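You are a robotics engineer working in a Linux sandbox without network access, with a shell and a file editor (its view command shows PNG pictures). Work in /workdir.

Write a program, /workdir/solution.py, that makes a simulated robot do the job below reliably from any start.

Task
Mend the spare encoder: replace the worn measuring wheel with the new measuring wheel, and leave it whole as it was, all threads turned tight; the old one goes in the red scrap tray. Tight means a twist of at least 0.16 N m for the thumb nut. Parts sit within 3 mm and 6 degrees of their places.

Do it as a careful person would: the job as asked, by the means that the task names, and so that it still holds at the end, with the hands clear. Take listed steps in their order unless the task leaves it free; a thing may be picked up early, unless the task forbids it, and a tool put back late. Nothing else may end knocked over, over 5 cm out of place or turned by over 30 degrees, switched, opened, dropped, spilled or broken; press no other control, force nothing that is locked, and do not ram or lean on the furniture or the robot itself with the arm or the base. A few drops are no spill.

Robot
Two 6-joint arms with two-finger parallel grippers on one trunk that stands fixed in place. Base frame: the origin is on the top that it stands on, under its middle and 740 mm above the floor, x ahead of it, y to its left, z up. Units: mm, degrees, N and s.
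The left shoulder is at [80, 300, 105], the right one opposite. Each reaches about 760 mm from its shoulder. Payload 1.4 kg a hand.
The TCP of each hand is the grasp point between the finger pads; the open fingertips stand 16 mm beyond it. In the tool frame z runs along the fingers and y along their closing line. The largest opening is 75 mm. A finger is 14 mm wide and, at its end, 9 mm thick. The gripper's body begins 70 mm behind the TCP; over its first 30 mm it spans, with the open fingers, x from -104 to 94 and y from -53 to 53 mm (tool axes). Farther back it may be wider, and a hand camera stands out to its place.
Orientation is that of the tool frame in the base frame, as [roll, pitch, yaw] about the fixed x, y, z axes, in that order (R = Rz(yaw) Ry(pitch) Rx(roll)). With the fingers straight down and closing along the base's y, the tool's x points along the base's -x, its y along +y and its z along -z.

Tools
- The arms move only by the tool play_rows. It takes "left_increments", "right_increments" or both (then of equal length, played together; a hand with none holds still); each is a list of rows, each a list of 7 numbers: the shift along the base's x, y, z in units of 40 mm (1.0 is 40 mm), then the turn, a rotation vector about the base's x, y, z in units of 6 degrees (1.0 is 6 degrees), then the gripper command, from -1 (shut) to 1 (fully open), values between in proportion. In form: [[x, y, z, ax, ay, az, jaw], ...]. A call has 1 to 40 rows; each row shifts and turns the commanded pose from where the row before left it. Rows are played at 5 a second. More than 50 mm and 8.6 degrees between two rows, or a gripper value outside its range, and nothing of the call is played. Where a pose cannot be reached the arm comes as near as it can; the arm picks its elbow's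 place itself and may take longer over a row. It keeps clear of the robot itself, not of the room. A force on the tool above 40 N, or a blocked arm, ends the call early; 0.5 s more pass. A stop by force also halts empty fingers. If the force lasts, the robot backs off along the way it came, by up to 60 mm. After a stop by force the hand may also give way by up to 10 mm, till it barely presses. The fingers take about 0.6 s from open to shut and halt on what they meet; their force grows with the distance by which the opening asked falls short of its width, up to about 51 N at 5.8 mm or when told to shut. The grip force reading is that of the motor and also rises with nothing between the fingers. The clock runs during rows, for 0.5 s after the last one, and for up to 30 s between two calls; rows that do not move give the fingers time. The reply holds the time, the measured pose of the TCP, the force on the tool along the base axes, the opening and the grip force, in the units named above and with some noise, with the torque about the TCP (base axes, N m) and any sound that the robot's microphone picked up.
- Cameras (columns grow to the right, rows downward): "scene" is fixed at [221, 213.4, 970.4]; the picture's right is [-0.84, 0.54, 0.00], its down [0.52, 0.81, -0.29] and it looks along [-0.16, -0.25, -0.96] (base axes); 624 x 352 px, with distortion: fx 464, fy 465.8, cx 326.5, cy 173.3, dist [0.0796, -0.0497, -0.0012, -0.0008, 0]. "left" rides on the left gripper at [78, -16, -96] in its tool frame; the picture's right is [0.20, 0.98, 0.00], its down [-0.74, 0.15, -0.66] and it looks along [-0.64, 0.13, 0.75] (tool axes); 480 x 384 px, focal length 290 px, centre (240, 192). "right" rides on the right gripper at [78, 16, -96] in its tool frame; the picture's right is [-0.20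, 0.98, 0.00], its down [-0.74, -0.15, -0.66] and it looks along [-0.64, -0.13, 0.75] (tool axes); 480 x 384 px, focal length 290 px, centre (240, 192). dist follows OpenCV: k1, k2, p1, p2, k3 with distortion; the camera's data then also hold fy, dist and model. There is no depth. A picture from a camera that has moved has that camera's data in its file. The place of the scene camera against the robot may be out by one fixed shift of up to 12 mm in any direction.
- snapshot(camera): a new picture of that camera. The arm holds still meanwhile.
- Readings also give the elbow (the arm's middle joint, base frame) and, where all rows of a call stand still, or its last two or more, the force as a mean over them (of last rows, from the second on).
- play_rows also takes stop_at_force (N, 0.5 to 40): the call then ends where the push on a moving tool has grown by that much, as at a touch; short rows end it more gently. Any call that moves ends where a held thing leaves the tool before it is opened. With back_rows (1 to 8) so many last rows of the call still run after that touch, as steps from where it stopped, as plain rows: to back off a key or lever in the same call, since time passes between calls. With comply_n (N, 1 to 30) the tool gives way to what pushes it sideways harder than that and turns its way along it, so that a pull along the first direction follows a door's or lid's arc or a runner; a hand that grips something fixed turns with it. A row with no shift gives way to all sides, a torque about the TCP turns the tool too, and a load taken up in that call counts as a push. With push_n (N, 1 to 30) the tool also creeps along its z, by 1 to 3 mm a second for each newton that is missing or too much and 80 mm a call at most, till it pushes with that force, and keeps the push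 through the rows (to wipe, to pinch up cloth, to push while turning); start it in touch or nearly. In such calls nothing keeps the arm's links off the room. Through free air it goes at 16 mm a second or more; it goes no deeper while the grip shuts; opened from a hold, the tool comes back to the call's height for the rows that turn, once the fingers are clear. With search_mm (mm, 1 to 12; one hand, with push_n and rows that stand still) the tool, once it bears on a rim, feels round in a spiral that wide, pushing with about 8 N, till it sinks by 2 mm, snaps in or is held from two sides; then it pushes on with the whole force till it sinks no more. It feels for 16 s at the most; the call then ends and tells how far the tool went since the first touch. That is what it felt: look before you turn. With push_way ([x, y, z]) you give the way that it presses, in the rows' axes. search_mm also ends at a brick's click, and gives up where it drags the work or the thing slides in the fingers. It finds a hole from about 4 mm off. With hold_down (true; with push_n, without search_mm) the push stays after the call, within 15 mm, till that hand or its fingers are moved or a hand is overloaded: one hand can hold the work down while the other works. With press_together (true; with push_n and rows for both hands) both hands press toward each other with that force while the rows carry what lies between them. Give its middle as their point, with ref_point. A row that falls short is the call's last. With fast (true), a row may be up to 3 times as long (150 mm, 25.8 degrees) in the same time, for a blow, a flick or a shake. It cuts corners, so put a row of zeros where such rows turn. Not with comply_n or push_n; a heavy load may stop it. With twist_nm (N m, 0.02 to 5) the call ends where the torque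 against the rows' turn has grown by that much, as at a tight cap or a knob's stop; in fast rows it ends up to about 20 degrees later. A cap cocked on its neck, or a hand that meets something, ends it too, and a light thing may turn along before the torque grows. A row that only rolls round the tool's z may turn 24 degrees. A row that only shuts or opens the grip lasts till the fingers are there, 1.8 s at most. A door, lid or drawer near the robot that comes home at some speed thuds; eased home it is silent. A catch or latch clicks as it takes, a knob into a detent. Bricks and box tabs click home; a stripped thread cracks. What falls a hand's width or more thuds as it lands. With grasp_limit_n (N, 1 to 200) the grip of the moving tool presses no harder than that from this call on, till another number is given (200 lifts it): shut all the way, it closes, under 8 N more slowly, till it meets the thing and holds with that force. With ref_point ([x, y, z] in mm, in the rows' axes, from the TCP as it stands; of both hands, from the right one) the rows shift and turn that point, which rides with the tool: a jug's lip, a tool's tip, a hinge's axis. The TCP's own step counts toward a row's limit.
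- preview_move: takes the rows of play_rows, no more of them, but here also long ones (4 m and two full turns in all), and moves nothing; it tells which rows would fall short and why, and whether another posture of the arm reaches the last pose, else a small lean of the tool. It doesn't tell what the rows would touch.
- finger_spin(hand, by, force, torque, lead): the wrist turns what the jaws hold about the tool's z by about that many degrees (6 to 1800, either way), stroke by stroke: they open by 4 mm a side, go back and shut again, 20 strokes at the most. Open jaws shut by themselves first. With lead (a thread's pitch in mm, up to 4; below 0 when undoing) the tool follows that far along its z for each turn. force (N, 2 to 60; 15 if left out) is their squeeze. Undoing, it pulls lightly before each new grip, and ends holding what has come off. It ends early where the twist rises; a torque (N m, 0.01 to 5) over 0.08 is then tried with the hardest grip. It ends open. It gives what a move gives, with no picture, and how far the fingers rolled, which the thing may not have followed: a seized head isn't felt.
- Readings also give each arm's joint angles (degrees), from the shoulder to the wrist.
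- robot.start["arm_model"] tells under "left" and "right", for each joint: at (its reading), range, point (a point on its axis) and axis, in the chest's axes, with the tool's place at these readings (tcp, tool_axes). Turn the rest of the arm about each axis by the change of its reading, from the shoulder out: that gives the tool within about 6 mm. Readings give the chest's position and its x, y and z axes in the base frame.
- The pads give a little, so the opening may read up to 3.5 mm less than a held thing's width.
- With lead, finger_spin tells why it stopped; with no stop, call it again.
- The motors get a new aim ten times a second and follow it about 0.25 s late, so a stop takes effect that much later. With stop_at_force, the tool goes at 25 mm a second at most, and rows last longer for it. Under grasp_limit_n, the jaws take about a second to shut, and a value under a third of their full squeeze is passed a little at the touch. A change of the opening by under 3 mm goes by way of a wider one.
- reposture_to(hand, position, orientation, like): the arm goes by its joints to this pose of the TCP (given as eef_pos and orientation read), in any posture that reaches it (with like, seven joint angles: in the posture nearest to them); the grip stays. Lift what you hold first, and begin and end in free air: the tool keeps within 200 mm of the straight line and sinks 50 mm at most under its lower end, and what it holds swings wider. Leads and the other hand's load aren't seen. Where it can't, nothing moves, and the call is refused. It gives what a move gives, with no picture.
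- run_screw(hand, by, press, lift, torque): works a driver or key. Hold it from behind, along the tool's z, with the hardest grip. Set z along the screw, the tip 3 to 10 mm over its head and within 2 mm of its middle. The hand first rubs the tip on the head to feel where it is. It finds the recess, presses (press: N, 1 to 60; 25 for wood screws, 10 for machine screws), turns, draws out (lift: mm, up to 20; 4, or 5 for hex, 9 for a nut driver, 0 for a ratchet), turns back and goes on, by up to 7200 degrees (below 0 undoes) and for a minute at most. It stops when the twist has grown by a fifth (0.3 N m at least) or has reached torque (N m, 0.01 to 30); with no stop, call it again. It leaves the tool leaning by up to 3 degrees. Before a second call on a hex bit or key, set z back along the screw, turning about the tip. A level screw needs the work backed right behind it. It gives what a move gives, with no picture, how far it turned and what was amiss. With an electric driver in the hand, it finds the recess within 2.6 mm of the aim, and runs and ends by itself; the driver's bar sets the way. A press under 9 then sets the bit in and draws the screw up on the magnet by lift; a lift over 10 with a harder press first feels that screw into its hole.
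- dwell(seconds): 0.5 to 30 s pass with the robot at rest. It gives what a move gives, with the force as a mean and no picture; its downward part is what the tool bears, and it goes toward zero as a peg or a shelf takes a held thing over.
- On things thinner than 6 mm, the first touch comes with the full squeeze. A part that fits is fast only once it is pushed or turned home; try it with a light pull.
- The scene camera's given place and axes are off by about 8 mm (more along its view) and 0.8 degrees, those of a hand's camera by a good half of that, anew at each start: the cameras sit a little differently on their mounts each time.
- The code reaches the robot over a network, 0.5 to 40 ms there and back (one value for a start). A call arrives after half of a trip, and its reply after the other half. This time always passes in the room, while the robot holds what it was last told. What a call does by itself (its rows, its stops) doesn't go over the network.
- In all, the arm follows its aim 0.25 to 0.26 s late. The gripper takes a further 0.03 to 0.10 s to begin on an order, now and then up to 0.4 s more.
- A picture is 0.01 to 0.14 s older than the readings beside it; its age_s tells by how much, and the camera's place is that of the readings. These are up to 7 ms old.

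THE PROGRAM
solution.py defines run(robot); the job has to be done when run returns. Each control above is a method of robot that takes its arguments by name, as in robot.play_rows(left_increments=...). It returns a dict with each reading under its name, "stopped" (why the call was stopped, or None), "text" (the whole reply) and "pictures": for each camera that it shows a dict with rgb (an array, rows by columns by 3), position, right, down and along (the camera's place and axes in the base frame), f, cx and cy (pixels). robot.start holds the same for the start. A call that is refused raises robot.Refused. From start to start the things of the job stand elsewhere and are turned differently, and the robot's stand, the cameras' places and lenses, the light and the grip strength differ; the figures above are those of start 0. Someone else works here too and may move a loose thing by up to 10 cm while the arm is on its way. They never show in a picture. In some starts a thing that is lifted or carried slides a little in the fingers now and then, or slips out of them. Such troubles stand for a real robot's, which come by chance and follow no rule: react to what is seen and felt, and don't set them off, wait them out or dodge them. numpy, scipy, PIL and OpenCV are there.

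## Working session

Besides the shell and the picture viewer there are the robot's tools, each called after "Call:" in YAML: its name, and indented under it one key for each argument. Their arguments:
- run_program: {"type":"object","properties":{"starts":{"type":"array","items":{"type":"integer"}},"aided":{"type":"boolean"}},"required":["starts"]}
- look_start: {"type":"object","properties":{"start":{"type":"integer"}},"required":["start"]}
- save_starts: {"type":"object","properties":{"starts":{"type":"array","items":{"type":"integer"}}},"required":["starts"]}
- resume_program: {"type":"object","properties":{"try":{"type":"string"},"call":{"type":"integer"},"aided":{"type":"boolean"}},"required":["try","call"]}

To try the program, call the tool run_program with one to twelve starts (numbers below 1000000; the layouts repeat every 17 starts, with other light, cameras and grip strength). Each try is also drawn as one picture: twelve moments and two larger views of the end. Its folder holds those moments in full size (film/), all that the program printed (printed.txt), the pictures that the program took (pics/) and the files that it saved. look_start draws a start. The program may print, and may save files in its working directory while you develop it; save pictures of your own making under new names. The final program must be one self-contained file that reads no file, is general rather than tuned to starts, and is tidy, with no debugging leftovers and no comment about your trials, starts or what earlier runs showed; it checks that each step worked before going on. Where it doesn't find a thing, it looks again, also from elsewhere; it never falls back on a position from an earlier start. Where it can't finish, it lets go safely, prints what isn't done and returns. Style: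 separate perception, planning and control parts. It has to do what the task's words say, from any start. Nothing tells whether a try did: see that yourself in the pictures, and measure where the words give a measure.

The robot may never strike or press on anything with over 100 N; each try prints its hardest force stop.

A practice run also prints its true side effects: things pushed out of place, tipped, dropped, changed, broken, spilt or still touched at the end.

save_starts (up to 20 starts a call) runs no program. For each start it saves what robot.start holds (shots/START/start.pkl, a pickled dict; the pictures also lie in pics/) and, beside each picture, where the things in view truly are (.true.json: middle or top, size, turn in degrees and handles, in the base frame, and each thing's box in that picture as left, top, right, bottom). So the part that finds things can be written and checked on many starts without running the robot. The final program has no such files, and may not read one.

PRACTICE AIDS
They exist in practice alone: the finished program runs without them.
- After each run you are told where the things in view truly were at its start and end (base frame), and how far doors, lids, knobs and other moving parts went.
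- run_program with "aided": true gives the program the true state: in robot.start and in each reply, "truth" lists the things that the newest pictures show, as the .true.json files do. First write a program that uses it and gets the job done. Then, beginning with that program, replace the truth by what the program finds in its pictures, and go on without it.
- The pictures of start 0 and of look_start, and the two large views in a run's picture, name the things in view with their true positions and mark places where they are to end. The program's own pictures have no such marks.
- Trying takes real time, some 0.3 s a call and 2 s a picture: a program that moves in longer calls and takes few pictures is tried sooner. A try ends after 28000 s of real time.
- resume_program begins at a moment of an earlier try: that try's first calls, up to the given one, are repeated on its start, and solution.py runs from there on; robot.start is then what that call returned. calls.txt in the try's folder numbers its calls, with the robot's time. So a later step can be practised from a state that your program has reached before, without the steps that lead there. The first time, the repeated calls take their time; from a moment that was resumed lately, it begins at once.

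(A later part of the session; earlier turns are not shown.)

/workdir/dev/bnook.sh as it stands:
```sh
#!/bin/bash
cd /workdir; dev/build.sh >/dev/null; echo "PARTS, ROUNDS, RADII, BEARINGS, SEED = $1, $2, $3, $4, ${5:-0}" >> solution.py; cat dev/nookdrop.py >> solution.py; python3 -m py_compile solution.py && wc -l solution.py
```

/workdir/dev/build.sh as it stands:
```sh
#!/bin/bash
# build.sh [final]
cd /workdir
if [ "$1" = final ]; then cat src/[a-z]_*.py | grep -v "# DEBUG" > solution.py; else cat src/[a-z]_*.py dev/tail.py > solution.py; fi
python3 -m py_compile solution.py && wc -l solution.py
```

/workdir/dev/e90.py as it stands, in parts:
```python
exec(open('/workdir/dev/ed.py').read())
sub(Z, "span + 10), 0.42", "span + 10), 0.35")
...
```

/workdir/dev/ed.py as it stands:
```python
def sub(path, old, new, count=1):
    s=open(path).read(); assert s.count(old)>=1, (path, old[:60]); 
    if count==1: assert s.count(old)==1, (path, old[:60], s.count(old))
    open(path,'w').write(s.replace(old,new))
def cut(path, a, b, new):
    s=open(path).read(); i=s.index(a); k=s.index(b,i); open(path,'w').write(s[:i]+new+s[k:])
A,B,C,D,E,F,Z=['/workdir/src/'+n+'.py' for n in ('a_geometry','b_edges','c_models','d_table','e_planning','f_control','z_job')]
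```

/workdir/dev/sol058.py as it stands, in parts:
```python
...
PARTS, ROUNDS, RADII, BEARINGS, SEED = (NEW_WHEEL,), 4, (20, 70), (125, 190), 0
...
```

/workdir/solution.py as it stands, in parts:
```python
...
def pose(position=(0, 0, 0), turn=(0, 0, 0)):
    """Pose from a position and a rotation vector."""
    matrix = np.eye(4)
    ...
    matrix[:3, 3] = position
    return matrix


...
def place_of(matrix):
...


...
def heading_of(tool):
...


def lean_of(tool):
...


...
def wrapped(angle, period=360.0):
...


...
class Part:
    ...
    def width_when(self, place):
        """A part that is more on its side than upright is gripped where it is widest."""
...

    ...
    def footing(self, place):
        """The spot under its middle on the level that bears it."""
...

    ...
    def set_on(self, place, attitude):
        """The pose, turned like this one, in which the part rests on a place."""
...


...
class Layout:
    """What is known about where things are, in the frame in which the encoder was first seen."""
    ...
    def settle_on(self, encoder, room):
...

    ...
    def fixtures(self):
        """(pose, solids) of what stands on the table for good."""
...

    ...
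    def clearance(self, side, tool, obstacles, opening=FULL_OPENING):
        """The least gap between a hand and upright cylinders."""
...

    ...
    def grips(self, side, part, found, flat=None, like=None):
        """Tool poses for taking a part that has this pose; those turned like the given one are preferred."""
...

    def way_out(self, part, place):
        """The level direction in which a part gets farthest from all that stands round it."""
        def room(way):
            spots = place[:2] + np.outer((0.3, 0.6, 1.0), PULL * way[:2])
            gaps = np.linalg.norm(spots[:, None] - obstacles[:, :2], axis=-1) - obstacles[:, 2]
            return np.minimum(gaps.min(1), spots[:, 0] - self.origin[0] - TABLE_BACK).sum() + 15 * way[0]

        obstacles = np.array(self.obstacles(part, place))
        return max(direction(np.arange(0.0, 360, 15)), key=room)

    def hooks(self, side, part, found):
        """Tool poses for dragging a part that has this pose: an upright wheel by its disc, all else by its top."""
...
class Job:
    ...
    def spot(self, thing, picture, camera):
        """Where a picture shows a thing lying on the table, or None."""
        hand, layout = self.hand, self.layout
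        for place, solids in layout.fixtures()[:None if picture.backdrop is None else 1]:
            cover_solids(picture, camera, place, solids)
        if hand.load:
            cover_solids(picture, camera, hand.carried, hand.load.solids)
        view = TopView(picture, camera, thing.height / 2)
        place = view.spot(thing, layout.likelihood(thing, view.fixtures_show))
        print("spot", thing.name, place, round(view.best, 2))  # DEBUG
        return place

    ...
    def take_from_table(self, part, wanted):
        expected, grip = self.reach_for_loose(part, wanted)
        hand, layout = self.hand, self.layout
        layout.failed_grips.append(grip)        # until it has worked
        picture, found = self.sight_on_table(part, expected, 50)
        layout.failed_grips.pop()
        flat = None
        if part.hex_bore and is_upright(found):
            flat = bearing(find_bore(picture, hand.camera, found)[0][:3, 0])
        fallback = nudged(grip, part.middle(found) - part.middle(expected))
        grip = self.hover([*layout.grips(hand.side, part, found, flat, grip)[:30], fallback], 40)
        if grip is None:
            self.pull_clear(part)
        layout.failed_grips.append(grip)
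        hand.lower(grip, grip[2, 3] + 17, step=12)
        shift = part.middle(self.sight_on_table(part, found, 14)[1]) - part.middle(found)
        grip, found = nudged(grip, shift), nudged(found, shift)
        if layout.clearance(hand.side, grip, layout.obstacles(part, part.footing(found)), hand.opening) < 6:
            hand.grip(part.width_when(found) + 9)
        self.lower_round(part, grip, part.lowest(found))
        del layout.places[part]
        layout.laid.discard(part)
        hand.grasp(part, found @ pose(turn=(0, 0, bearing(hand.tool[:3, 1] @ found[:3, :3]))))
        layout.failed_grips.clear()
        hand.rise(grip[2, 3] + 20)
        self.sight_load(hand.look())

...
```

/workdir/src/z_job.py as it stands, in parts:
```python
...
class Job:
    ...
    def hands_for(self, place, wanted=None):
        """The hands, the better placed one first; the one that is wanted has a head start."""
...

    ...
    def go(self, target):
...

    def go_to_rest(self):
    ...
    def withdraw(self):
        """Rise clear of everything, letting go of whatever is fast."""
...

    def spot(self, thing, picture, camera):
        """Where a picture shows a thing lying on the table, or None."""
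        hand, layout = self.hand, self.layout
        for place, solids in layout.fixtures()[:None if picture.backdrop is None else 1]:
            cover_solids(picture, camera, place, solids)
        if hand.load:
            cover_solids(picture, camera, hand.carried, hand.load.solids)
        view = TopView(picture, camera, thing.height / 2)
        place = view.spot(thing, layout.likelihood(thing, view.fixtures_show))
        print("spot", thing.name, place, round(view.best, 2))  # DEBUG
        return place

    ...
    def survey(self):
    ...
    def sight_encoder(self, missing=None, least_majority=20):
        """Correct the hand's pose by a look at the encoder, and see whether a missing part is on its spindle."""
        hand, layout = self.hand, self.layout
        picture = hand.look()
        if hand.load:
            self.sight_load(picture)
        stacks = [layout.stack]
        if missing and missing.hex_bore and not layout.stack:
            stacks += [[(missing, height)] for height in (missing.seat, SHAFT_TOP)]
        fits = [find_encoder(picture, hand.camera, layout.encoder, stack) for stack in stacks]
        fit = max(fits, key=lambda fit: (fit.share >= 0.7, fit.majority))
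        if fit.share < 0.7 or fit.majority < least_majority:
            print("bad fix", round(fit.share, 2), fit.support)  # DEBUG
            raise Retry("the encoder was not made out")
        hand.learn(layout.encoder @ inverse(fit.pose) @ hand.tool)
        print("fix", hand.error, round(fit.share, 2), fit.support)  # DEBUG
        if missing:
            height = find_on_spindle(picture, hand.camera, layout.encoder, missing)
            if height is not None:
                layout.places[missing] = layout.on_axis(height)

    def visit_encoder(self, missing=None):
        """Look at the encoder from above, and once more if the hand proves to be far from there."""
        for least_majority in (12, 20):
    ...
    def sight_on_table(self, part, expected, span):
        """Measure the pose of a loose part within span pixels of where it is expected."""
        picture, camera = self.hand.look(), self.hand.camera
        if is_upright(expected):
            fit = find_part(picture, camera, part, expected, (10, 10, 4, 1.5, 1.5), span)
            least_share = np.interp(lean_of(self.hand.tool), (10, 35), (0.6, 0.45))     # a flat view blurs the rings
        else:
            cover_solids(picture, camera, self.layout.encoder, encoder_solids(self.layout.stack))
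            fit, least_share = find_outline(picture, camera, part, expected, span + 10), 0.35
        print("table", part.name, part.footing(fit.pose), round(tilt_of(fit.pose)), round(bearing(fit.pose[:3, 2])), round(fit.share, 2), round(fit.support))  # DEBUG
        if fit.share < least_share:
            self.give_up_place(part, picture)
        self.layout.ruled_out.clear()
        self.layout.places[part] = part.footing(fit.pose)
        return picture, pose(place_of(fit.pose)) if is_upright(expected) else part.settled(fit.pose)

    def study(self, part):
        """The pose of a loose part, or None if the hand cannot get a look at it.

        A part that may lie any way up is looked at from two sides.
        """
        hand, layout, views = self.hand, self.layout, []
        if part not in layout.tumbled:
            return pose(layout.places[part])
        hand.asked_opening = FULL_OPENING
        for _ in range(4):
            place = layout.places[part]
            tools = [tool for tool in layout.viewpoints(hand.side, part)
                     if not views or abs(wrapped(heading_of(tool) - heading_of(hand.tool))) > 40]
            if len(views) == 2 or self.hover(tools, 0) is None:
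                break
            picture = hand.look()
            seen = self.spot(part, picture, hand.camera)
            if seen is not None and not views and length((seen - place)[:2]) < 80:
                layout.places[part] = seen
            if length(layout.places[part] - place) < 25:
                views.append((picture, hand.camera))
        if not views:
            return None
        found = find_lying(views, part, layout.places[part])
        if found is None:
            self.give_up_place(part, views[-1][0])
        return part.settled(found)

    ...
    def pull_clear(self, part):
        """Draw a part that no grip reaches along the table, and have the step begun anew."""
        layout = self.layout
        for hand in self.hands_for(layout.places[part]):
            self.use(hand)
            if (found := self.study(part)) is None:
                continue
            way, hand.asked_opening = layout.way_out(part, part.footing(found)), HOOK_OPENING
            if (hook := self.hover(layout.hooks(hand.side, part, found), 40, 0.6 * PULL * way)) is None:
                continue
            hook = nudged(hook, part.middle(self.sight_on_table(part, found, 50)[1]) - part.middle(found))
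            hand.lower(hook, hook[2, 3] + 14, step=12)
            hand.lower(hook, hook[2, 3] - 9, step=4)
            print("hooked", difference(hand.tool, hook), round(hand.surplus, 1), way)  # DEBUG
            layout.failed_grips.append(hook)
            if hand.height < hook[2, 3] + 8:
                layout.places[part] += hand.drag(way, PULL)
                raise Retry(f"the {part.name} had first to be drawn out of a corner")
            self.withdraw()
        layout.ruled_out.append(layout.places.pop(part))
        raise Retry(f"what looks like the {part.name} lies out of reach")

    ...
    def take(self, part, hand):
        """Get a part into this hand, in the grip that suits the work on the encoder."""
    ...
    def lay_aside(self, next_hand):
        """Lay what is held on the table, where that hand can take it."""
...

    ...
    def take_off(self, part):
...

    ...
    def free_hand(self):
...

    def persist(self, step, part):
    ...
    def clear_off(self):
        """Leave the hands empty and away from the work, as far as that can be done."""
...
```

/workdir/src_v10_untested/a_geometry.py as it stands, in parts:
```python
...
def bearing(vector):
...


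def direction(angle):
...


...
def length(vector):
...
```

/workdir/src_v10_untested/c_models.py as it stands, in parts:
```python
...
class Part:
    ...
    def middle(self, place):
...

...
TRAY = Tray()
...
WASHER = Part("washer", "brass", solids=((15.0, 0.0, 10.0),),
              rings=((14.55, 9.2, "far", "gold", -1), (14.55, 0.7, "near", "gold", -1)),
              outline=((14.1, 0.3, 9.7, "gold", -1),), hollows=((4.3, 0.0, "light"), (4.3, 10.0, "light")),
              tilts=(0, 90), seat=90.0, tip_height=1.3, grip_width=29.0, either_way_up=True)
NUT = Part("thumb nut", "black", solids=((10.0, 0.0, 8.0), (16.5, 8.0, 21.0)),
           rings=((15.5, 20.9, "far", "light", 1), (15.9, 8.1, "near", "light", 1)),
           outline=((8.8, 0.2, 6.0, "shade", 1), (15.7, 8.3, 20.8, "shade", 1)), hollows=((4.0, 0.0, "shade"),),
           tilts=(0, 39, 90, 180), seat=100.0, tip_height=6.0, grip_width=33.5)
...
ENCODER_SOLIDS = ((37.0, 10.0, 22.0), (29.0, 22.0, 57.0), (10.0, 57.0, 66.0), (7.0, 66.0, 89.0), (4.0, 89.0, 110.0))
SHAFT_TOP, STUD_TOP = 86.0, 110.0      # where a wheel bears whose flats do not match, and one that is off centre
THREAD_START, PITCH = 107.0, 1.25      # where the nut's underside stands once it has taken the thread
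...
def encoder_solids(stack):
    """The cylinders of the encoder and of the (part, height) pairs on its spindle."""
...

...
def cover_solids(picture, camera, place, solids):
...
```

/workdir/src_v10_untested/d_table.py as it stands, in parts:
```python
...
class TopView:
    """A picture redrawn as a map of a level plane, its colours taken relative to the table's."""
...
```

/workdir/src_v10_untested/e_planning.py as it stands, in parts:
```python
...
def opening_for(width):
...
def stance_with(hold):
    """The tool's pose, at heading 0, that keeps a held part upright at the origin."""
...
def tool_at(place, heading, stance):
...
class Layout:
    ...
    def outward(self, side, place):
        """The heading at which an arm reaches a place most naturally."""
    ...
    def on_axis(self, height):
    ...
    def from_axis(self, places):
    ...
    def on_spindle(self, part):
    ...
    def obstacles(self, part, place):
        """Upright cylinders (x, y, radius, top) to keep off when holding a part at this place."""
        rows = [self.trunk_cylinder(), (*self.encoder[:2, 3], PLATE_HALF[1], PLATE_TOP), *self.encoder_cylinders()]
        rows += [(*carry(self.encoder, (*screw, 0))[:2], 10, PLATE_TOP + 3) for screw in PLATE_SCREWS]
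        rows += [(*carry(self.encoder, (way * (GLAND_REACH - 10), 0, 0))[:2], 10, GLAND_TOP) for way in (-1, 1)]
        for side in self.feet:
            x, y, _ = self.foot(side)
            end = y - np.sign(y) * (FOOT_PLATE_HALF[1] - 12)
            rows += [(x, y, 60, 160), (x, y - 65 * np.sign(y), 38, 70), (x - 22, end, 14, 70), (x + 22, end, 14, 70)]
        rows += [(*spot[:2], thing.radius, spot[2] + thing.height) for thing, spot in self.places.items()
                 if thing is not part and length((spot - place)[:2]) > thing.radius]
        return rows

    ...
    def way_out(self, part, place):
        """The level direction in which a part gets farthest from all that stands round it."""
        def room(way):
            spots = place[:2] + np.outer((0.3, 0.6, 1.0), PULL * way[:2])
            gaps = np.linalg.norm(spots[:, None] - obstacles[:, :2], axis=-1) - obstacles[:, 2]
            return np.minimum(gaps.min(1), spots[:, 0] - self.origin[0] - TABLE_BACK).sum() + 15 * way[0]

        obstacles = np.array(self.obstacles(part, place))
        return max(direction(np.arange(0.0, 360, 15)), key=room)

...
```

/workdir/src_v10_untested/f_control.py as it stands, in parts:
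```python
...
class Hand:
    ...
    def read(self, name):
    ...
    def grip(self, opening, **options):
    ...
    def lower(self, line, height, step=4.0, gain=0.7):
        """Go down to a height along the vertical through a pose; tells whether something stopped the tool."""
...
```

```bash
cd /workdir && cat > dev/e91.py <<'E'
exec(open('/workdir/dev/ed.py').read())
sub(E, '''        obstacles = np.array(self.obstacles(part, place))
        return max(''', '''        obstacles, inward = np.array(self.obstacles(part, place)), self.places[TRAY] - place
        if length(inward[:2]) < TRAY.radius + 10:
            return direction(bearing(inward))
        return max(''')
sub(E, "length((spot - place)[:2]) > thing.radius]", "length((spot - place)[:2]) > thing.radius + 10]")
sub(Z, '''        layout = self.layout
        for hand in self.hands_for(layout.places[part], wanted):
''', '''        layout = self.layout
        if self.attempt % 4 == 3 and len(layout.failed_grips) > 2:      # something hinders every grip there
            return self.pull_clear(part)
        for hand in self.hands_for(layout.places[part], wanted):
''')
sub(C, '''SHAFT_TOP, STUD_TOP''', '''WHEEL_FACE = 78.0                      # of a wheel in its seat; a small part can come to rest on it
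SHAFT_TOP, STUD_TOP''')
sub(Z, '''    def spot(self, thing, picture, camera):
        """Where a picture shows a thing lying on the table, or None."""
        hand, layout = self.hand, self.layout
''', '''    def spot(self, thing, picture, camera, on_wheel=False):
        """Where a picture shows a thing lying on the table, or on the encoder's wheel; or None."""
        hand, layout = self.hand, self.layout
        if on_wheel:
            place = TopView(picture, camera, WHEEL_FACE + thing.height / 2).spot(thing, layout.from_axis(TopView.GRID) < 35)
            print("on wheel", thing.name, place)  # DEBUG
            return None if place is None else place + [0, 0, WHEEL_FACE]
''')
sub(Z, '''                layout.places[missing] = layout.on_axis(height)
''', '''                layout.places[missing] = layout.on_axis(height)
            elif layout.stack and (place := self.spot(missing, picture, hand.camera, on_wheel=True)) is not None:
                layout.places[missing] = place
''')
sub(Z, "seen = self.spot(part, picture, hand.camera)\n            if seen", "seen = self.spot(part, picture, hand.camera, on_wheel=place[2] > 60)\n            if seen")
sub(Z, '''            cover_solids(picture, camera, self.layout.encoder, encoder_solids(self.layout.stack))
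''', '''            taller = [solid for solid in encoder_solids(self.layout.stack) if solid[2] > part.middle(expected)[2] + 15]
            cover_solids(picture, camera, self.layout.encoder, taller)
''')
E
python3 dev/e91.py
cat > dev/wheeldrop.py <<'E'

# practice only: a small part is dropped on the wheel, then recovery
def _job(robot):
    import random
    job = Job(robot); job.survey(); lay = job.layout
    random.seed(int(robot.start['pictures']['scene']['rgb'].sum()) + SEED)
    def truth(part):
        key = {'thumb nut': 'thumb', 'washer': 'clamp', 'worn wheel': 'worn', 'new wheel': 'new'}[part.name]
        t = [x for x in robot.snapshot(camera='scene').get('truth') or [] if x['name'].startswith(key)]
        return ([int(v) for v in t[0]['centre']], t[0]['tilt']) if t else None
    def grab(part):
        job.take_off(part); job.take(part, job.fitter)
    for part in PARTS:
        if part is WASHER and lay.on_spindle(NUT): job.persist(job.take_off, NUT)
        try:
            job.persist(grab, part)
            for k in range(ROUNDS):
                hand = job.hand
                job.visit_encoder()
                where = lay.on_axis(0) + random.uniform(*RADII) * direction(random.uniform(*BEARINGS))
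                tool = tool_at(where + [0, 0, STUD_TOP + 12 + hand.droop], lay.outward(hand.side, where), stance_with(hand.hold))
                try:
                    job.go(tool); hand.lower(tool, STUD_TOP + 3 + hand.hang)
                except Retry as r: print('Natural', r)
                hand.load = None; hand.grip(opening_for(hand.opening)); robot.dwell(seconds=3)
                job.withdraw(); job.go_to_rest(); lay.tumbled.add(part)
                t0, n0, t = hand.reply['t'], len(robot.log), truth(part); print('Dropped', part.name, where - lay.on_axis(0), '->', t)
                if t and t[0][2] < -50: return
                job.persist(grab, part); print('Recovered', part.name, 'attempts', job.attempt + 1, 'time', round(job.hand.reply['t'] - t0), 'calls', len(robot.log) - n0)
            job.lay_aside(job.fitter)
        except Trouble as r:
            job.free_hand(); job.go_to_rest(); print('LOST', part.name, truth(part)); return
    job.clear_off()
E
sed 's/nookdrop/wheeldrop/' dev/bnook.sh > dev/bwheel.sh; chmod +x dev/bwheel.sh; dev/bwheel.sh "(WASHER,)" 4 "(19, 27)" "(-40, 70)"
```

```text
2119 solution.py
```

Call:
run_program:
  starts: [430,421,423]
  aided: true

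```text
start 430: the program ran to its end; ended at 753 s after 645 calls; force stops 0; side effects: none; picture: runs/062_start430/film.png
truly, at the start (base frame, mm): new measuring wheel middle [142.0, 167.0, 12.0], turned -43.0 degrees; thumb nut middle [130.0, 30.0, 111.0], turned -90.0 degrees; worn measuring wheel middle [130.0, 30.0, 78.0], turned -90.0 degrees; red scrap tray top [239.0, -124.0, 4.0], turned -70.0 degrees; scrap tray middle [239.0, -124.0, 14.0], turned -70.0 degrees
truly, at the end (base frame, mm): new measuring wheel middle [142.0, 167.0, 12.0], turned -43.0 degrees; clamp washer middle [277.0, 31.0, 5.0], turned 150.0 degrees; thumb nut middle [239.0, 115.0, 11.0], turned -2.0 degrees; worn measuring wheel middle [130.0, 30.0, 78.0], turned -90.0 degrees; red scrap tray top [247.0, -135.0, 4.0], turned -75.0 degrees; scrap tray middle [247.0, -135.0, 14.0], turned -75.0 degrees
Dropped washer [17.7 -8.9  0. ] -> ([246, -21, 14], 90)
Setback: the fingers did not get down to the washer.
Setback: the fingers did not get down to the washer.
Setback: the fingers did not get down to the washer.
Setback: the washer had first to be drawn out of a corner.
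Recovered washer attempts 5 time 171 calls 203
Dropped washer [23.8 -0.6  0. ] -> ([229, -2, 5], 180)
Recovered washer attempts 1 time 38 calls 39
Dropped washer [24.1 11.8  0. ] -> ([216, 71, 14], 90)
Setback: the fingers did not get down to the washer.
Recovered washer attempts 2 time 82 calls 92
Dropped washer [17.7 11.4  0. ] -> ([258, 27, 14], 90)
Recovered washer attempts 1 time 60 calls 65

start 421: the program ran to its end; ended at 698 s after 710 calls; force stops 1, the hardest at 40 N; side effects: none; picture: runs/062_start421/film.png
truly, at the start (base frame, mm): new measuring wheel middle [14.0, 150.0, 12.0], turned -34.0 degrees; clamp washer middle [130.0, 30.0, 95.0], turned -90.0 degrees; thumb nut middle [130.0, 30.0, 111.0], turned -90.0 degrees; worn measuring wheel middle [130.0, 30.0, 78.0], turned -90.0 degrees; red scrap tray top [229.0, -109.0, 4.0], turned -109.0 degrees; scrap tray middle [229.0, -109.0, 14.0], turned -109.0 degrees
truly, at the end (base frame, mm): new measuring wheel middle [14.0, 150.0, 12.0], turned -34.0 degrees; clamp washer middle [192.0, 27.0, 15.0], turned -175.0 degrees; thumb nut middle [211.0, 156.0, 11.0], turned -19.0 degrees; worn measuring wheel middle [130.0, 30.0, 78.0], turned -87.0 degrees; red scrap tray top [229.0, -109.0, 4.0], turned -109.0 degrees; scrap tray middle [229.0, -109.0, 14.0], turned -109.0 degrees
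Dropped washer [ 17.7 -13.8   0. ] -> ([217, 29, 5], 0)
Recovered washer attempts 1 time 36 calls 37
Dropped washer [26.8 -2.9  0. ] -> ([192, 27, 15], 72)
Setback: the washer is not where it was.
Setback: the washer is not where it was.
Setback: the washer is not where it was.
Setback: the fingers did not get down to the washer.
Setback: the washer is not where it was.
Setback: the left arm did not get through (stopped in row 16 (left hand): the force on the tool passed its limit at 40 N (the readings are from after the stop); the commanded pose is now the measured one).
Setback: the fingers did not get down to the washer.
Setback: the washer is not where it was.
Setback: the fingers did not get down to the washer.
Setback: the washer is not where it was.
Setback: the washer is not where it was.
Setback: the washer is not where it was.
LOST washer ([192, 27, 15], 72)

start 423: the program ran to its end; ended at 666 s after 667 calls; force stops 0; side effects: none; picture: runs/062_start423/film.png
truly, at the start (base frame, mm): new measuring wheel middle [101.0, 147.0, 12.0], turned -67.0 degrees; thumb nut middle [130.0, 30.0, 111.0], turned -90.0 degrees; worn measuring wheel middle [130.0, 30.0, 78.0], turned -90.0 degrees; red scrap tray top [219.0, -177.0, 4.0], turned -58.0 degrees; scrap tray middle [219.0, -177.0, 14.0], turned -58.0 degrees
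truly, at the end (base frame, mm): new measuring wheel middle [101.0, 147.0, 12.0], turned -67.0 degrees; clamp washer middle [262.0, 67.0, 5.0], turned 18.0 degrees; thumb nut middle [213.0, 148.0, 11.0], turned -5.0 degrees; worn measuring wheel middle [130.0, 30.0, 78.0], turned -89.0 degrees; red scrap tray top [221.0, -181.0, 4.0], turned -57.0 degrees; scrap tray middle [221.0, -181.0, 14.0], turned -57.0 degrees
Dropped washer [19.3  0.8  0. ] -> ([353, -76, 14], 90)
Recovered washer attempts 1 time 86 calls 240
Dropped washer [24.9 -5.4  0. ] -> ([158, -118, 5], 180)
Setback: the washer is not where it was.
Recovered washer attempts 2 time 95 calls 93
Dropped washer [19.2  1.8  0. ] -> ([297, 55, 5], 0)
Recovered washer attempts 1 time 29 calls 30
Dropped washer [20.2 17.1  0. ] -> ([384, 78, 14], 90)
Recovered washer attempts 1 time 61 calls 62
```

```bash
cd /workdir && grep -v "^[0-9]* preview\|_steer" runs/062_start421/trace.txt | sed -n '/Dropped washer \[26.8/,$p' | grep "^##\|look\|scene" | cut -c1-190 | sed 's/left new m.*clamp/clamp/; s/right new m.*clamp/clamp/; s/; thumb.*//' | head -150
```

```text
## Dropped washer [26.8 -2.9  0. ] -> ([192, 27, 15], 72)
249 look<sight_encoder<visit_encoder<locate<persist clamp [192, 27, 15] y-175 t72
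## fix [-4.   1.4 -2.  -2.2 -3.1  0.3] 0.91 86
## spindle washer [ 0.3  0.1 18.5 -0.   0.5  0. ] 0.06 3
## on wheel washer [160.  68.   0.]
## hover left [160.  68. 150.] heading 0 lean 0 rank 0
252 look<study<reach_for_loose<take_from_table<take< clamp [192, 27, 15] y-175 t72
## on wheel washer None
## hover left [160.  68. 150.] heading -45 lean 0 rank 0
255 look<study<reach_for_loose<take_from_table<take< clamp [192, 27, 15] y-175 t72
## on wheel washer None
## lying washer [(6, 87, 19), (6, 93, -161), (5, 92, -161), (5, 89, 19), (2, 88, -178), (2, 89, 3), (1, 95, -73)] [169.   80.3  74.4] [np.float64(0.44)]
## spot washer None 0.11
## Setback: the washer is not where it was.
258 look<sight_encoder<visit_encoder<locate<persist clamp [192, 27, 15] y-175 t72
## fix [-4.   1.3 -1.8 -2.  -3.3  0.2] 0.89 89
## spindle washer [ 0.9  0.3  8.4  0.1 -0.6  0. ] 0.12 6
## on wheel washer [158.8  65.8   0. ]
## hover left [158.8  65.8 150. ] heading 0 lean 0 rank 0
261 look<study<reach_for_loose<take_from_table<take< clamp [192, 27, 15] y-175 t72
## on wheel washer None
## hover left [158.8  65.8 150. ] heading -45 lean 0 rank 0
264 look<study<reach_for_loose<take_from_table<take< clamp [192, 27, 15] y-175 t72
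## on wheel washer None
## lying washer [(5, 93, -160), (3, 89, 19), (3, 90, -161), (3, 89, 20), (3, 84, 105), (2, 88, -177), (2, 96, -74)] [170.3  77.4  70.7] [np.float64(0.41)]
## spot washer None 0.15
## Setback: the washer is not where it was.
269 look<sight_encoder<visit_encoder<locate<persist clamp [192, 27, 15] y-175 t72
## fix [-3.5  2.1 -1.3 -2.8 -3.   0.6] 0.84 71
## spindle washer [ 0.   0.2 -1.5  0.1  0.   0. ] 0.04 2
## on wheel washer None
272 scene_view<wide_views<search<locate<persist scene new m [14, 150, 12] y-34 t0; clamp [192, 27, 15] y-175 t72
## spot washer [194.2  45.6   0. ] 0.69
## hover left [194.2  45.6  72. ] heading 60 lean 0 rank 0
275 look<study<reach_for_loose<take_from_table<take< clamp [192, 27, 15] y-175 t72
## spot washer None 0.34
## hover left [223.7  51.1  72. ] heading -110 lean 0 rank 0
278 look<study<reach_for_loose<take_from_table<take< clamp [192, 27, 15] y-175 t72
## spot washer [194.8  38.4   0. ] 0.83
## lying washer [(6, 72, 99), (6, 108, -82), (6, 94, -160), (6, 95, -164), (6, 87, 17), (6, 73, -99), (6, 107, -81)] [192.7  38.5  -1.9] [np.float64(0.99)]
## spot washer None 0.21
## Setback: the washer is not where it was.
285 look<sight_encoder<visit_encoder<locate<persist clamp [192, 27, 15] y-175 t72
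## fix [-3.9  1.3 -2.  -2.2 -3.1  0.3] 0.86 81
## spindle washer [ 0.9  0.6 17.6 -0.1  2.2 -0. ] 0.08 4
## on wheel washer None
288 scene_view<wide_views<search<locate<persist scene new m [14, 150, 12] y-34 t0; clamp [192, 27, 15] y-175 t72
## spot washer None 0.04
289 look<wide_views<search<locate<persist clamp [192, 27, 15] y-175 t72
## spot washer None 0.0
293 look<wide_views<search<locate<persist clamp [192, 27, 15] y-175 t72
## spot washer None 0.0
294 scene_view<wide_views<search<locate<persist scene new m [14, 150, 12] y-34 t0; clamp [192, 27, 15] y-175 t72
## spot washer None 0.04
298 look<wide_views<search<locate<persist clamp [192, 27, 15] y-175 t72
## spot washer [194.  24.   0.] 0.57
## hover left [194.  24.  72.] heading 30 lean 0 rank 0
301 look<study<reach_for_loose<take_from_table<take< clamp [192, 27, 15] y-175 t72
## spot washer [210.5  33.    0. ] 0.47
## hover left [210.5  33.   72. ] heading 75 lean 0 rank 0
311 look<study<reach_for_loose<take_from_table<take< clamp [192, 27, 15] y-175 t72
## spot washer None 0.17
## lying washer [(10, 109, -82), (10, 71, 98), (9, 106, -80), (9, 74, 100), (8, 74, 99), (8, 106, -81), (8, 74, 101)] [196.3  38.4  -5.4] [np.float64(0.92)]
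## lying washer [(20, 78, 99), (20, 102, -81), (20, 78, 99), (19, 78, 99), (19, 102, -81), (18, 102, -81), (10, 75, 100)] [192.7  37.   -2. ] [np.float64(0.64)]
## hover left [192.7  37.5  23.7] heading -16 lean 3 rank 0
314 look<sight_on_table<take_from_table<take<take_of clamp [192, 27, 15] y-175 t72
## table washer [193.5  42.1   3.4] 75 99 0.57 16
## hover left [193.3  43.9  29. ] heading -16 lean 10 rank 0
319 look<sight_on_table<take_from_table<take<take_of clamp [192, 27, 15] y-175 t72
## table washer [191.9  46.1  -2.2] 77 99 0.6 18
## miss [  1.    5.2 -63.4   1.6  -0.6   0.6] 7.9
## Setback: the fingers did not get down to the washer.
## hover left [191.9  46.1  69.8] heading 60 lean 0 rank 0
327 look<study<reach_for_loose<take_from_table<take< clamp [192, 27, 15] y-175 t72
## spot washer None 0.28
## hover left [201.4  54.2  68.7] heading 103 lean -10 rank 0
330 look<study<reach_for_loose<take_from_table<take< clamp [192, 27, 15] y-175 t72
## spot washer [193.2  36.8   0. ] 0.53
## lying washer [(6, 85, 17), (6, 94, -163), (5, 87, 16), (5, 105, 76), (5, 76, -104), (5, 88, -161), (5, 71, 98)] [197.3  42.9  -2.7] [np.float64(0.79)]
## spot washer None 0.26
## Setback: the washer is not where it was.
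337 look<sight_encoder<visit_encoder<locate<persist clamp [192, 27, 15] y-175 t72
## fix [-4.3  2.5 -1.7 -3.  -3.   0.7] 0.84 71
## spindle washer [-0.8  0.3 -2.9  0.2 -0.7 -0. ] 0.04 2
## on wheel washer None
340 scene_view<wide_views<search<locate<persist scene new m [14, 150, 12] y-34 t0; clamp [192, 27, 15] y-175 t72
## spot washer None 0.12
341 look<wide_views<search<locate<persist clamp [192, 27, 15] y-175 t72
## spot washer None 0.0
345 look<wide_views<search<locate<persist clamp [192, 27, 15] y-175 t72
## spot washer None 0.0
346 scene_view<wide_views<search<locate<persist scene new m [14, 150, 12] y-34 t0; clamp [192, 27, 15] y-175 t72
## spot washer None 0.12
350 look<wide_views<search<locate<persist clamp [192, 27, 15] y-175 t72
## spot washer [195.3  25.3   0. ] 0.69
## hover left [195.3  25.3  72. ] heading 30 lean 0 rank 0
353 look<study<reach_for_loose<take_from_table<take< clamp [192, 27, 15] y-175 t72
## spot washer [207.3  33.3   0. ] 0.56
## hover left [227.5  51.3  66.8] heading -80 lean 22 rank 6
447 look<study<reach_for_loose<take_from_table<take< clamp [192, 27, 15] y-175 t72
## spot washer [185.  26.   0.] 0.81
## lying washer [(12, 108, -80), (12, 109, -82), (12, 71, 98), (12, 109, -81), (12, 72, 100), (12, 109, -82), (12, 71, 98)] [196.5  39.   -6. ] [np.float64(0.91)]
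## lying washer [(24, 110, -81), (24, 70, 99), (24, 110, -81), (23, 70, 98), (23, 110, -82), (23, 70, 98), (23, 110, -81)] [187.1  32.3  -8.5] [np.float64(0.62)]
## hover left [187.1  32.3  17.3] heading -14 lean 0 rank 1
## Setback: the left arm did not get through (stopped in row 16 (left hand): the force on the tool passed its limit at 40 N (the readings are from after the stop); the commanded pose is now 
## hover left [207.3  33.3  72. ] heading 30 lean 0 rank 0
469 look<study<reach_for_loose<take_from_table<take< clamp [192, 27, 15] y-175 t72
## spot washer [206.  32.   0.] 0.58
## hover left [206.  32.  72.] heading 75 lean 0 rank 0
472 look<study<reach_for_loose<take_from_table<take< clamp [192, 27, 15] y-175 t72
## spot washer None 0.26
## lying washer [(14, 71, 100), (14, 71, 101), (14, 108, -79), (14, 109, -79), (14, 109, -79), (14, 71, 100), (14, 109, -80)] [195.3  37.8  -6.7] [np.float64(0.86)]
## lying washer [(28, 102, -80), (27, 78, 100), (27, 102, -80), (26, 102, -80), (26, 77, 100), (25, 77, 100), (25, 103, -79)] [194.9  39.   -6.1] [np.float64(0.71)]
## hover left [194.8  39.4  19.6] heading -16 lean 3 rank 1
489 look<sight_on_table<take_from_table<take<take_of clamp [192, 27, 15] y-175 t72
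## table washer [193.4  39.3  -1.3] 72 99 0.6 18
## hover left [193.3  39.6  24.5] heading -16 lean 2 rank 0
494 look<sight_on_table<take_from_table<take<take_of clamp [192, 27, 15] y-175 t72
## table washer [190.5  44.    2.3] 75 98 0.58 17
## miss [ -0.8   5.4 -52.1   1.5  -0.3   0.1] 11.4
## Setback: the fingers did not get down to the washer.
## hover left [190.5  44.   74.3] heading 60 lean 0 rank 0
502 look<study<reach_for_loose<take_from_table<take< clamp [192, 27, 15] y-175 t72
## spot washer None 0.24
## hover left [220.1  49.1  74.3] heading -110 lean 0 rank 0
505 look<study<reach_for_loose<take_from_table<take< clamp [192, 27, 15] y-175 t72
## spot washer [194.8  38.4   0. ] 0.84
## lying washer [(6, 95, -159), (6, 81, -109), (6, 86, 20), (6, 79, -106), (5, 101, 74), (5, 100, 70), (5, 94, -166)] [193.4  42.2   2.2] [np.float64(0.88)]
## spot washer None 0.16
## Setback: the washer is not where it was.
511 look<sight_encoder<visit_encoder<locate<persist clamp [192, 27, 15] y-175 t72
## fix [-3.9  2.4 -1.9 -2.8 -3.3  0.8] 0.84 76
## spindle washer [ 0.6 -0.2 21.5 -0.5  0.6 -0. ] 0.08 4
## on wheel washer None
514 scene_view<wide_views<search<locate<persist scene new m [14, 150, 12] y-34 t0; clamp [192, 27, 15] y-175 t72
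## spot washer None 0.17
515 look<wide_views<search<locate<persist clamp [192, 27, 15] y-175 t72
## spot washer None 0.0
519 look<wide_views<search<locate<persist clamp [192, 27, 15] y-175 t72
## spot washer None 0.0
520 scene_view<wide_views<search<locate<persist scene new m [14, 150, 12] y-34 t0; clamp [192, 27, 15] y-175 t72
## spot washer None 0.18
524 look<wide_views<search<locate<persist clamp [192, 27, 15] y-175 t72
## spot washer [199.  25.   0.] 0.68
## hover left [199.  25.  72.] heading 30 lean 0 rank 0
527 look<study<reach_for_loose<take_from_table<take< clamp [192, 27, 15] y-175 t72
## spot washer [208.  34.   0.] 0.57
## hover left [208.  34.  72.] heading 75 lean 0 rank 0
530 look<study<reach_for_loose<take_from_table<take< clamp [192, 27, 15] y-175 t72
## spot washer None 0.26
```

```bash
cd /workdir && cat > dev/e92.py <<'E'
exec(open('/workdir/dev/ed.py').read())
sub(C, '''WHEEL_FACE = 78.0                      # of a wheel in its seat; a small part can come to rest on it
''', '')
cut(Z, '''    def spot(self, thing, picture, camera, on_wheel=False):''', '''        for place, solids in layout.fixtures()''', '''    def spot(self, thing, picture, camera):
        """Where a picture shows a thing lying on the table, or None."""
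        hand, layout = self.hand, self.layout
''')
sub(Z, '''            elif layout.stack and (place := self.spot(missing, picture, hand.camera, on_wheel=True)) is not None:
                layout.places[missing] = place
''', '')
sub(Z, ", on_wheel=place[2] > 60)", ")")
sub(Z, '''            taller = [solid for solid in encoder_solids(self.layout.stack) if solid[2] > part.middle(expected)[2] + 15]
            cover_solids(picture, camera, self.layout.encoder, taller)
''', '''            cover_solids(picture, camera, self.layout.encoder, encoder_solids(self.layout.stack))
''')
sub(Z, '''        if self.attempt % 4 == 3 and len(layout.failed_grips) > 2:      # something hinders every grip there
''', '''        if self.attempt % 3 == 2 and layout.hindered(part):
''')
sub(E, '''    def way_out(self, part, place):''', '''    def hindered(self, part):
        """Whether several grips have failed where a part lies."""
        return sum(length((place_of(grip) - self.places[part])[:2]) < 30 for grip in self.failed_grips) > 1

    def way_out(self, part, place):''')
sub(Z, '''        layout.failed_grips.append(grip)
        hand.lower(grip, grip[2, 3] + 17, step=12)
''', '''        layout.failed_grips.append(grip)
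        print("modelled gap", part.name, round(layout.clearance(hand.side, grip, layout.obstacles(part, part.footing(found)), opening_for(part.width_when(found))), 1))  # DEBUG
        hand.lower(grip, grip[2, 3] + 17, step=12)
''')
E
python3 dev/e92.py; diff -r src_v10_untested src; dev/build.sh; cat > dev/t92.py <<'E'
import sys; sys.path.insert(0, '/workdir')
from solution import *
feet = {'left': np.array([80, 300, 0.]), 'right': np.array([80, -300, 0.])}
lay = Layout(feet, np.array([420, 380.])); lay.settle_on(pose((130, 30, 0)), None); del lay.places[NUT], lay.places[WASHER]
lay.places[TRAY] = np.array([229, -109, 0.]); lay.places[NUT] = np.array([211, 156, 0.])
found = WASHER.set_on(np.array([192, 27, 0.]), pose(turn=72 * direction(99 + 90)))
lay.places[WASHER] = WASHER.footing(found)
for side in feet:
    g = lay.grips(side, WASHER, found); print(side, len(g))
    for t in g[:8]: print(place_of(t), round(wrapped(heading_of(t) - lay.outward(side, place_of(t)))), round(lean_of(t)), round(lay.clearance(side, t, lay.obstacles(WASHER, WASHER.footing(found)), 46), 1))
    g = lay.hooks(side, WASHER, found); print(side, 'hooks', len(g), lay.way_out(WASHER, lay.places[WASHER]))
    for t in g[:4]: print(place_of(t), round(wrapped(heading_of(t) - lay.outward(side, place_of(t)))), round(lean_of(t)), round(lay.clearance(side, t, lay.obstacles(WASHER, WASHER.footing(found)), 2), 1))
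E
python3 dev/t92.py
```

```text
diff -r src_v10_untested/e_planning.py src/e_planning.py
219c219
<                  if thing is not part and length((spot - place)[:2]) > thing.radius]
---
>                  if thing is not part and length((spot - place)[:2]) > thing.radius + 10]
266a267,270
>     def hindered(self, part):
>         """Whether several grips have failed where a part lies."""
>         return sum(length((place_of(grip) - self.places[part])[:2]) < 30 for grip in self.failed_grips) > 1
> 
274c278,280
<         obstacles = np.array(self.obstacles(part, place))
---
>         obstacles, inward = np.array(self.obstacles(part, place)), self.places[TRAY] - place
>         if length(inward[:2]) < TRAY.radius + 10:
>             return direction(bearing(inward))
diff -r src_v10_untested/z_job.py src/z_job.py
256c256
<             fit, least_share = find_outline(picture, camera, part, expected, span + 10), 0.42
---
>             fit, least_share = find_outline(picture, camera, part, expected, span + 10), 0.35
328a329,330
>         if self.attempt % 3 == 2 and layout.hindered(part):
>             return self.pull_clear(part)
339a342
>         layout.failed_grips.append(grip)        # until it has worked
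340a344
>         layout.failed_grips.pop()
348a353
>         print("modelled gap", part.name, round(layout.clearance(hand.side, grip, layout.obstacles(part, part.footing(found)), opening_for(part.width_when(found))), 1))  # DEBUG
2082 solution.py
left 17
[191.   33.6  23.2] -14 42 -14.4
[191.1  32.9  23.7] -14 37 -14.7
[191.2  32.2  24.2] -14 32 -14.4
[191.3  31.5  24.6] -14 27 -13.5
[191.4  30.7  25. ] -13 22 -12.8
[191.5  29.9  25.3] -13 17 -12.3
[191.7  29.1  25.5] -13 12 -12.0
[191.8  28.2  25.7] -13 7 -12.0
left hooks 155 [1. 0. 0.]
[194.8  26.6  49.4] 60 -10 5.9
[194.6  25.9  49.4] 45 -10 4.9
[194.2  25.3  49.4] 30 -10 3.8
[193.7  24.8  49.4] 15 -10 2.7
right 18
[191.7  29.1  25.5] 28 -12 -13.7
[191.8  28.2  25.7] 28 -7 -13.0
[193.1  20.3  23. ] 28 43 -9.9
[191.9  27.3  25.7] 28 -2 -12.4
[193.   20.9  23.6] 28 38 -9.0
[192.1  26.5  25.7] 28 3 -12.4
[191.5  29.9  25.3] 28 -17 -14.7
[192.9  21.6  24.1] 28 33 -10.1
right hooks 156 [1. 0. 0.]
[194.8  26.8  49.4] -75 -10 5.7
[194.7  27.5  49.4] -60 -10 4.6
[194.5  28.2  49.4] -45 -10 3.5
[194.1  28.8  49.4] -30 -10 2.4
```

```bash
cd /workdir && dev/build.sh && rm -rf src_v10_untested && cp -r src src_v10
```

```text
2082 solution.py
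```

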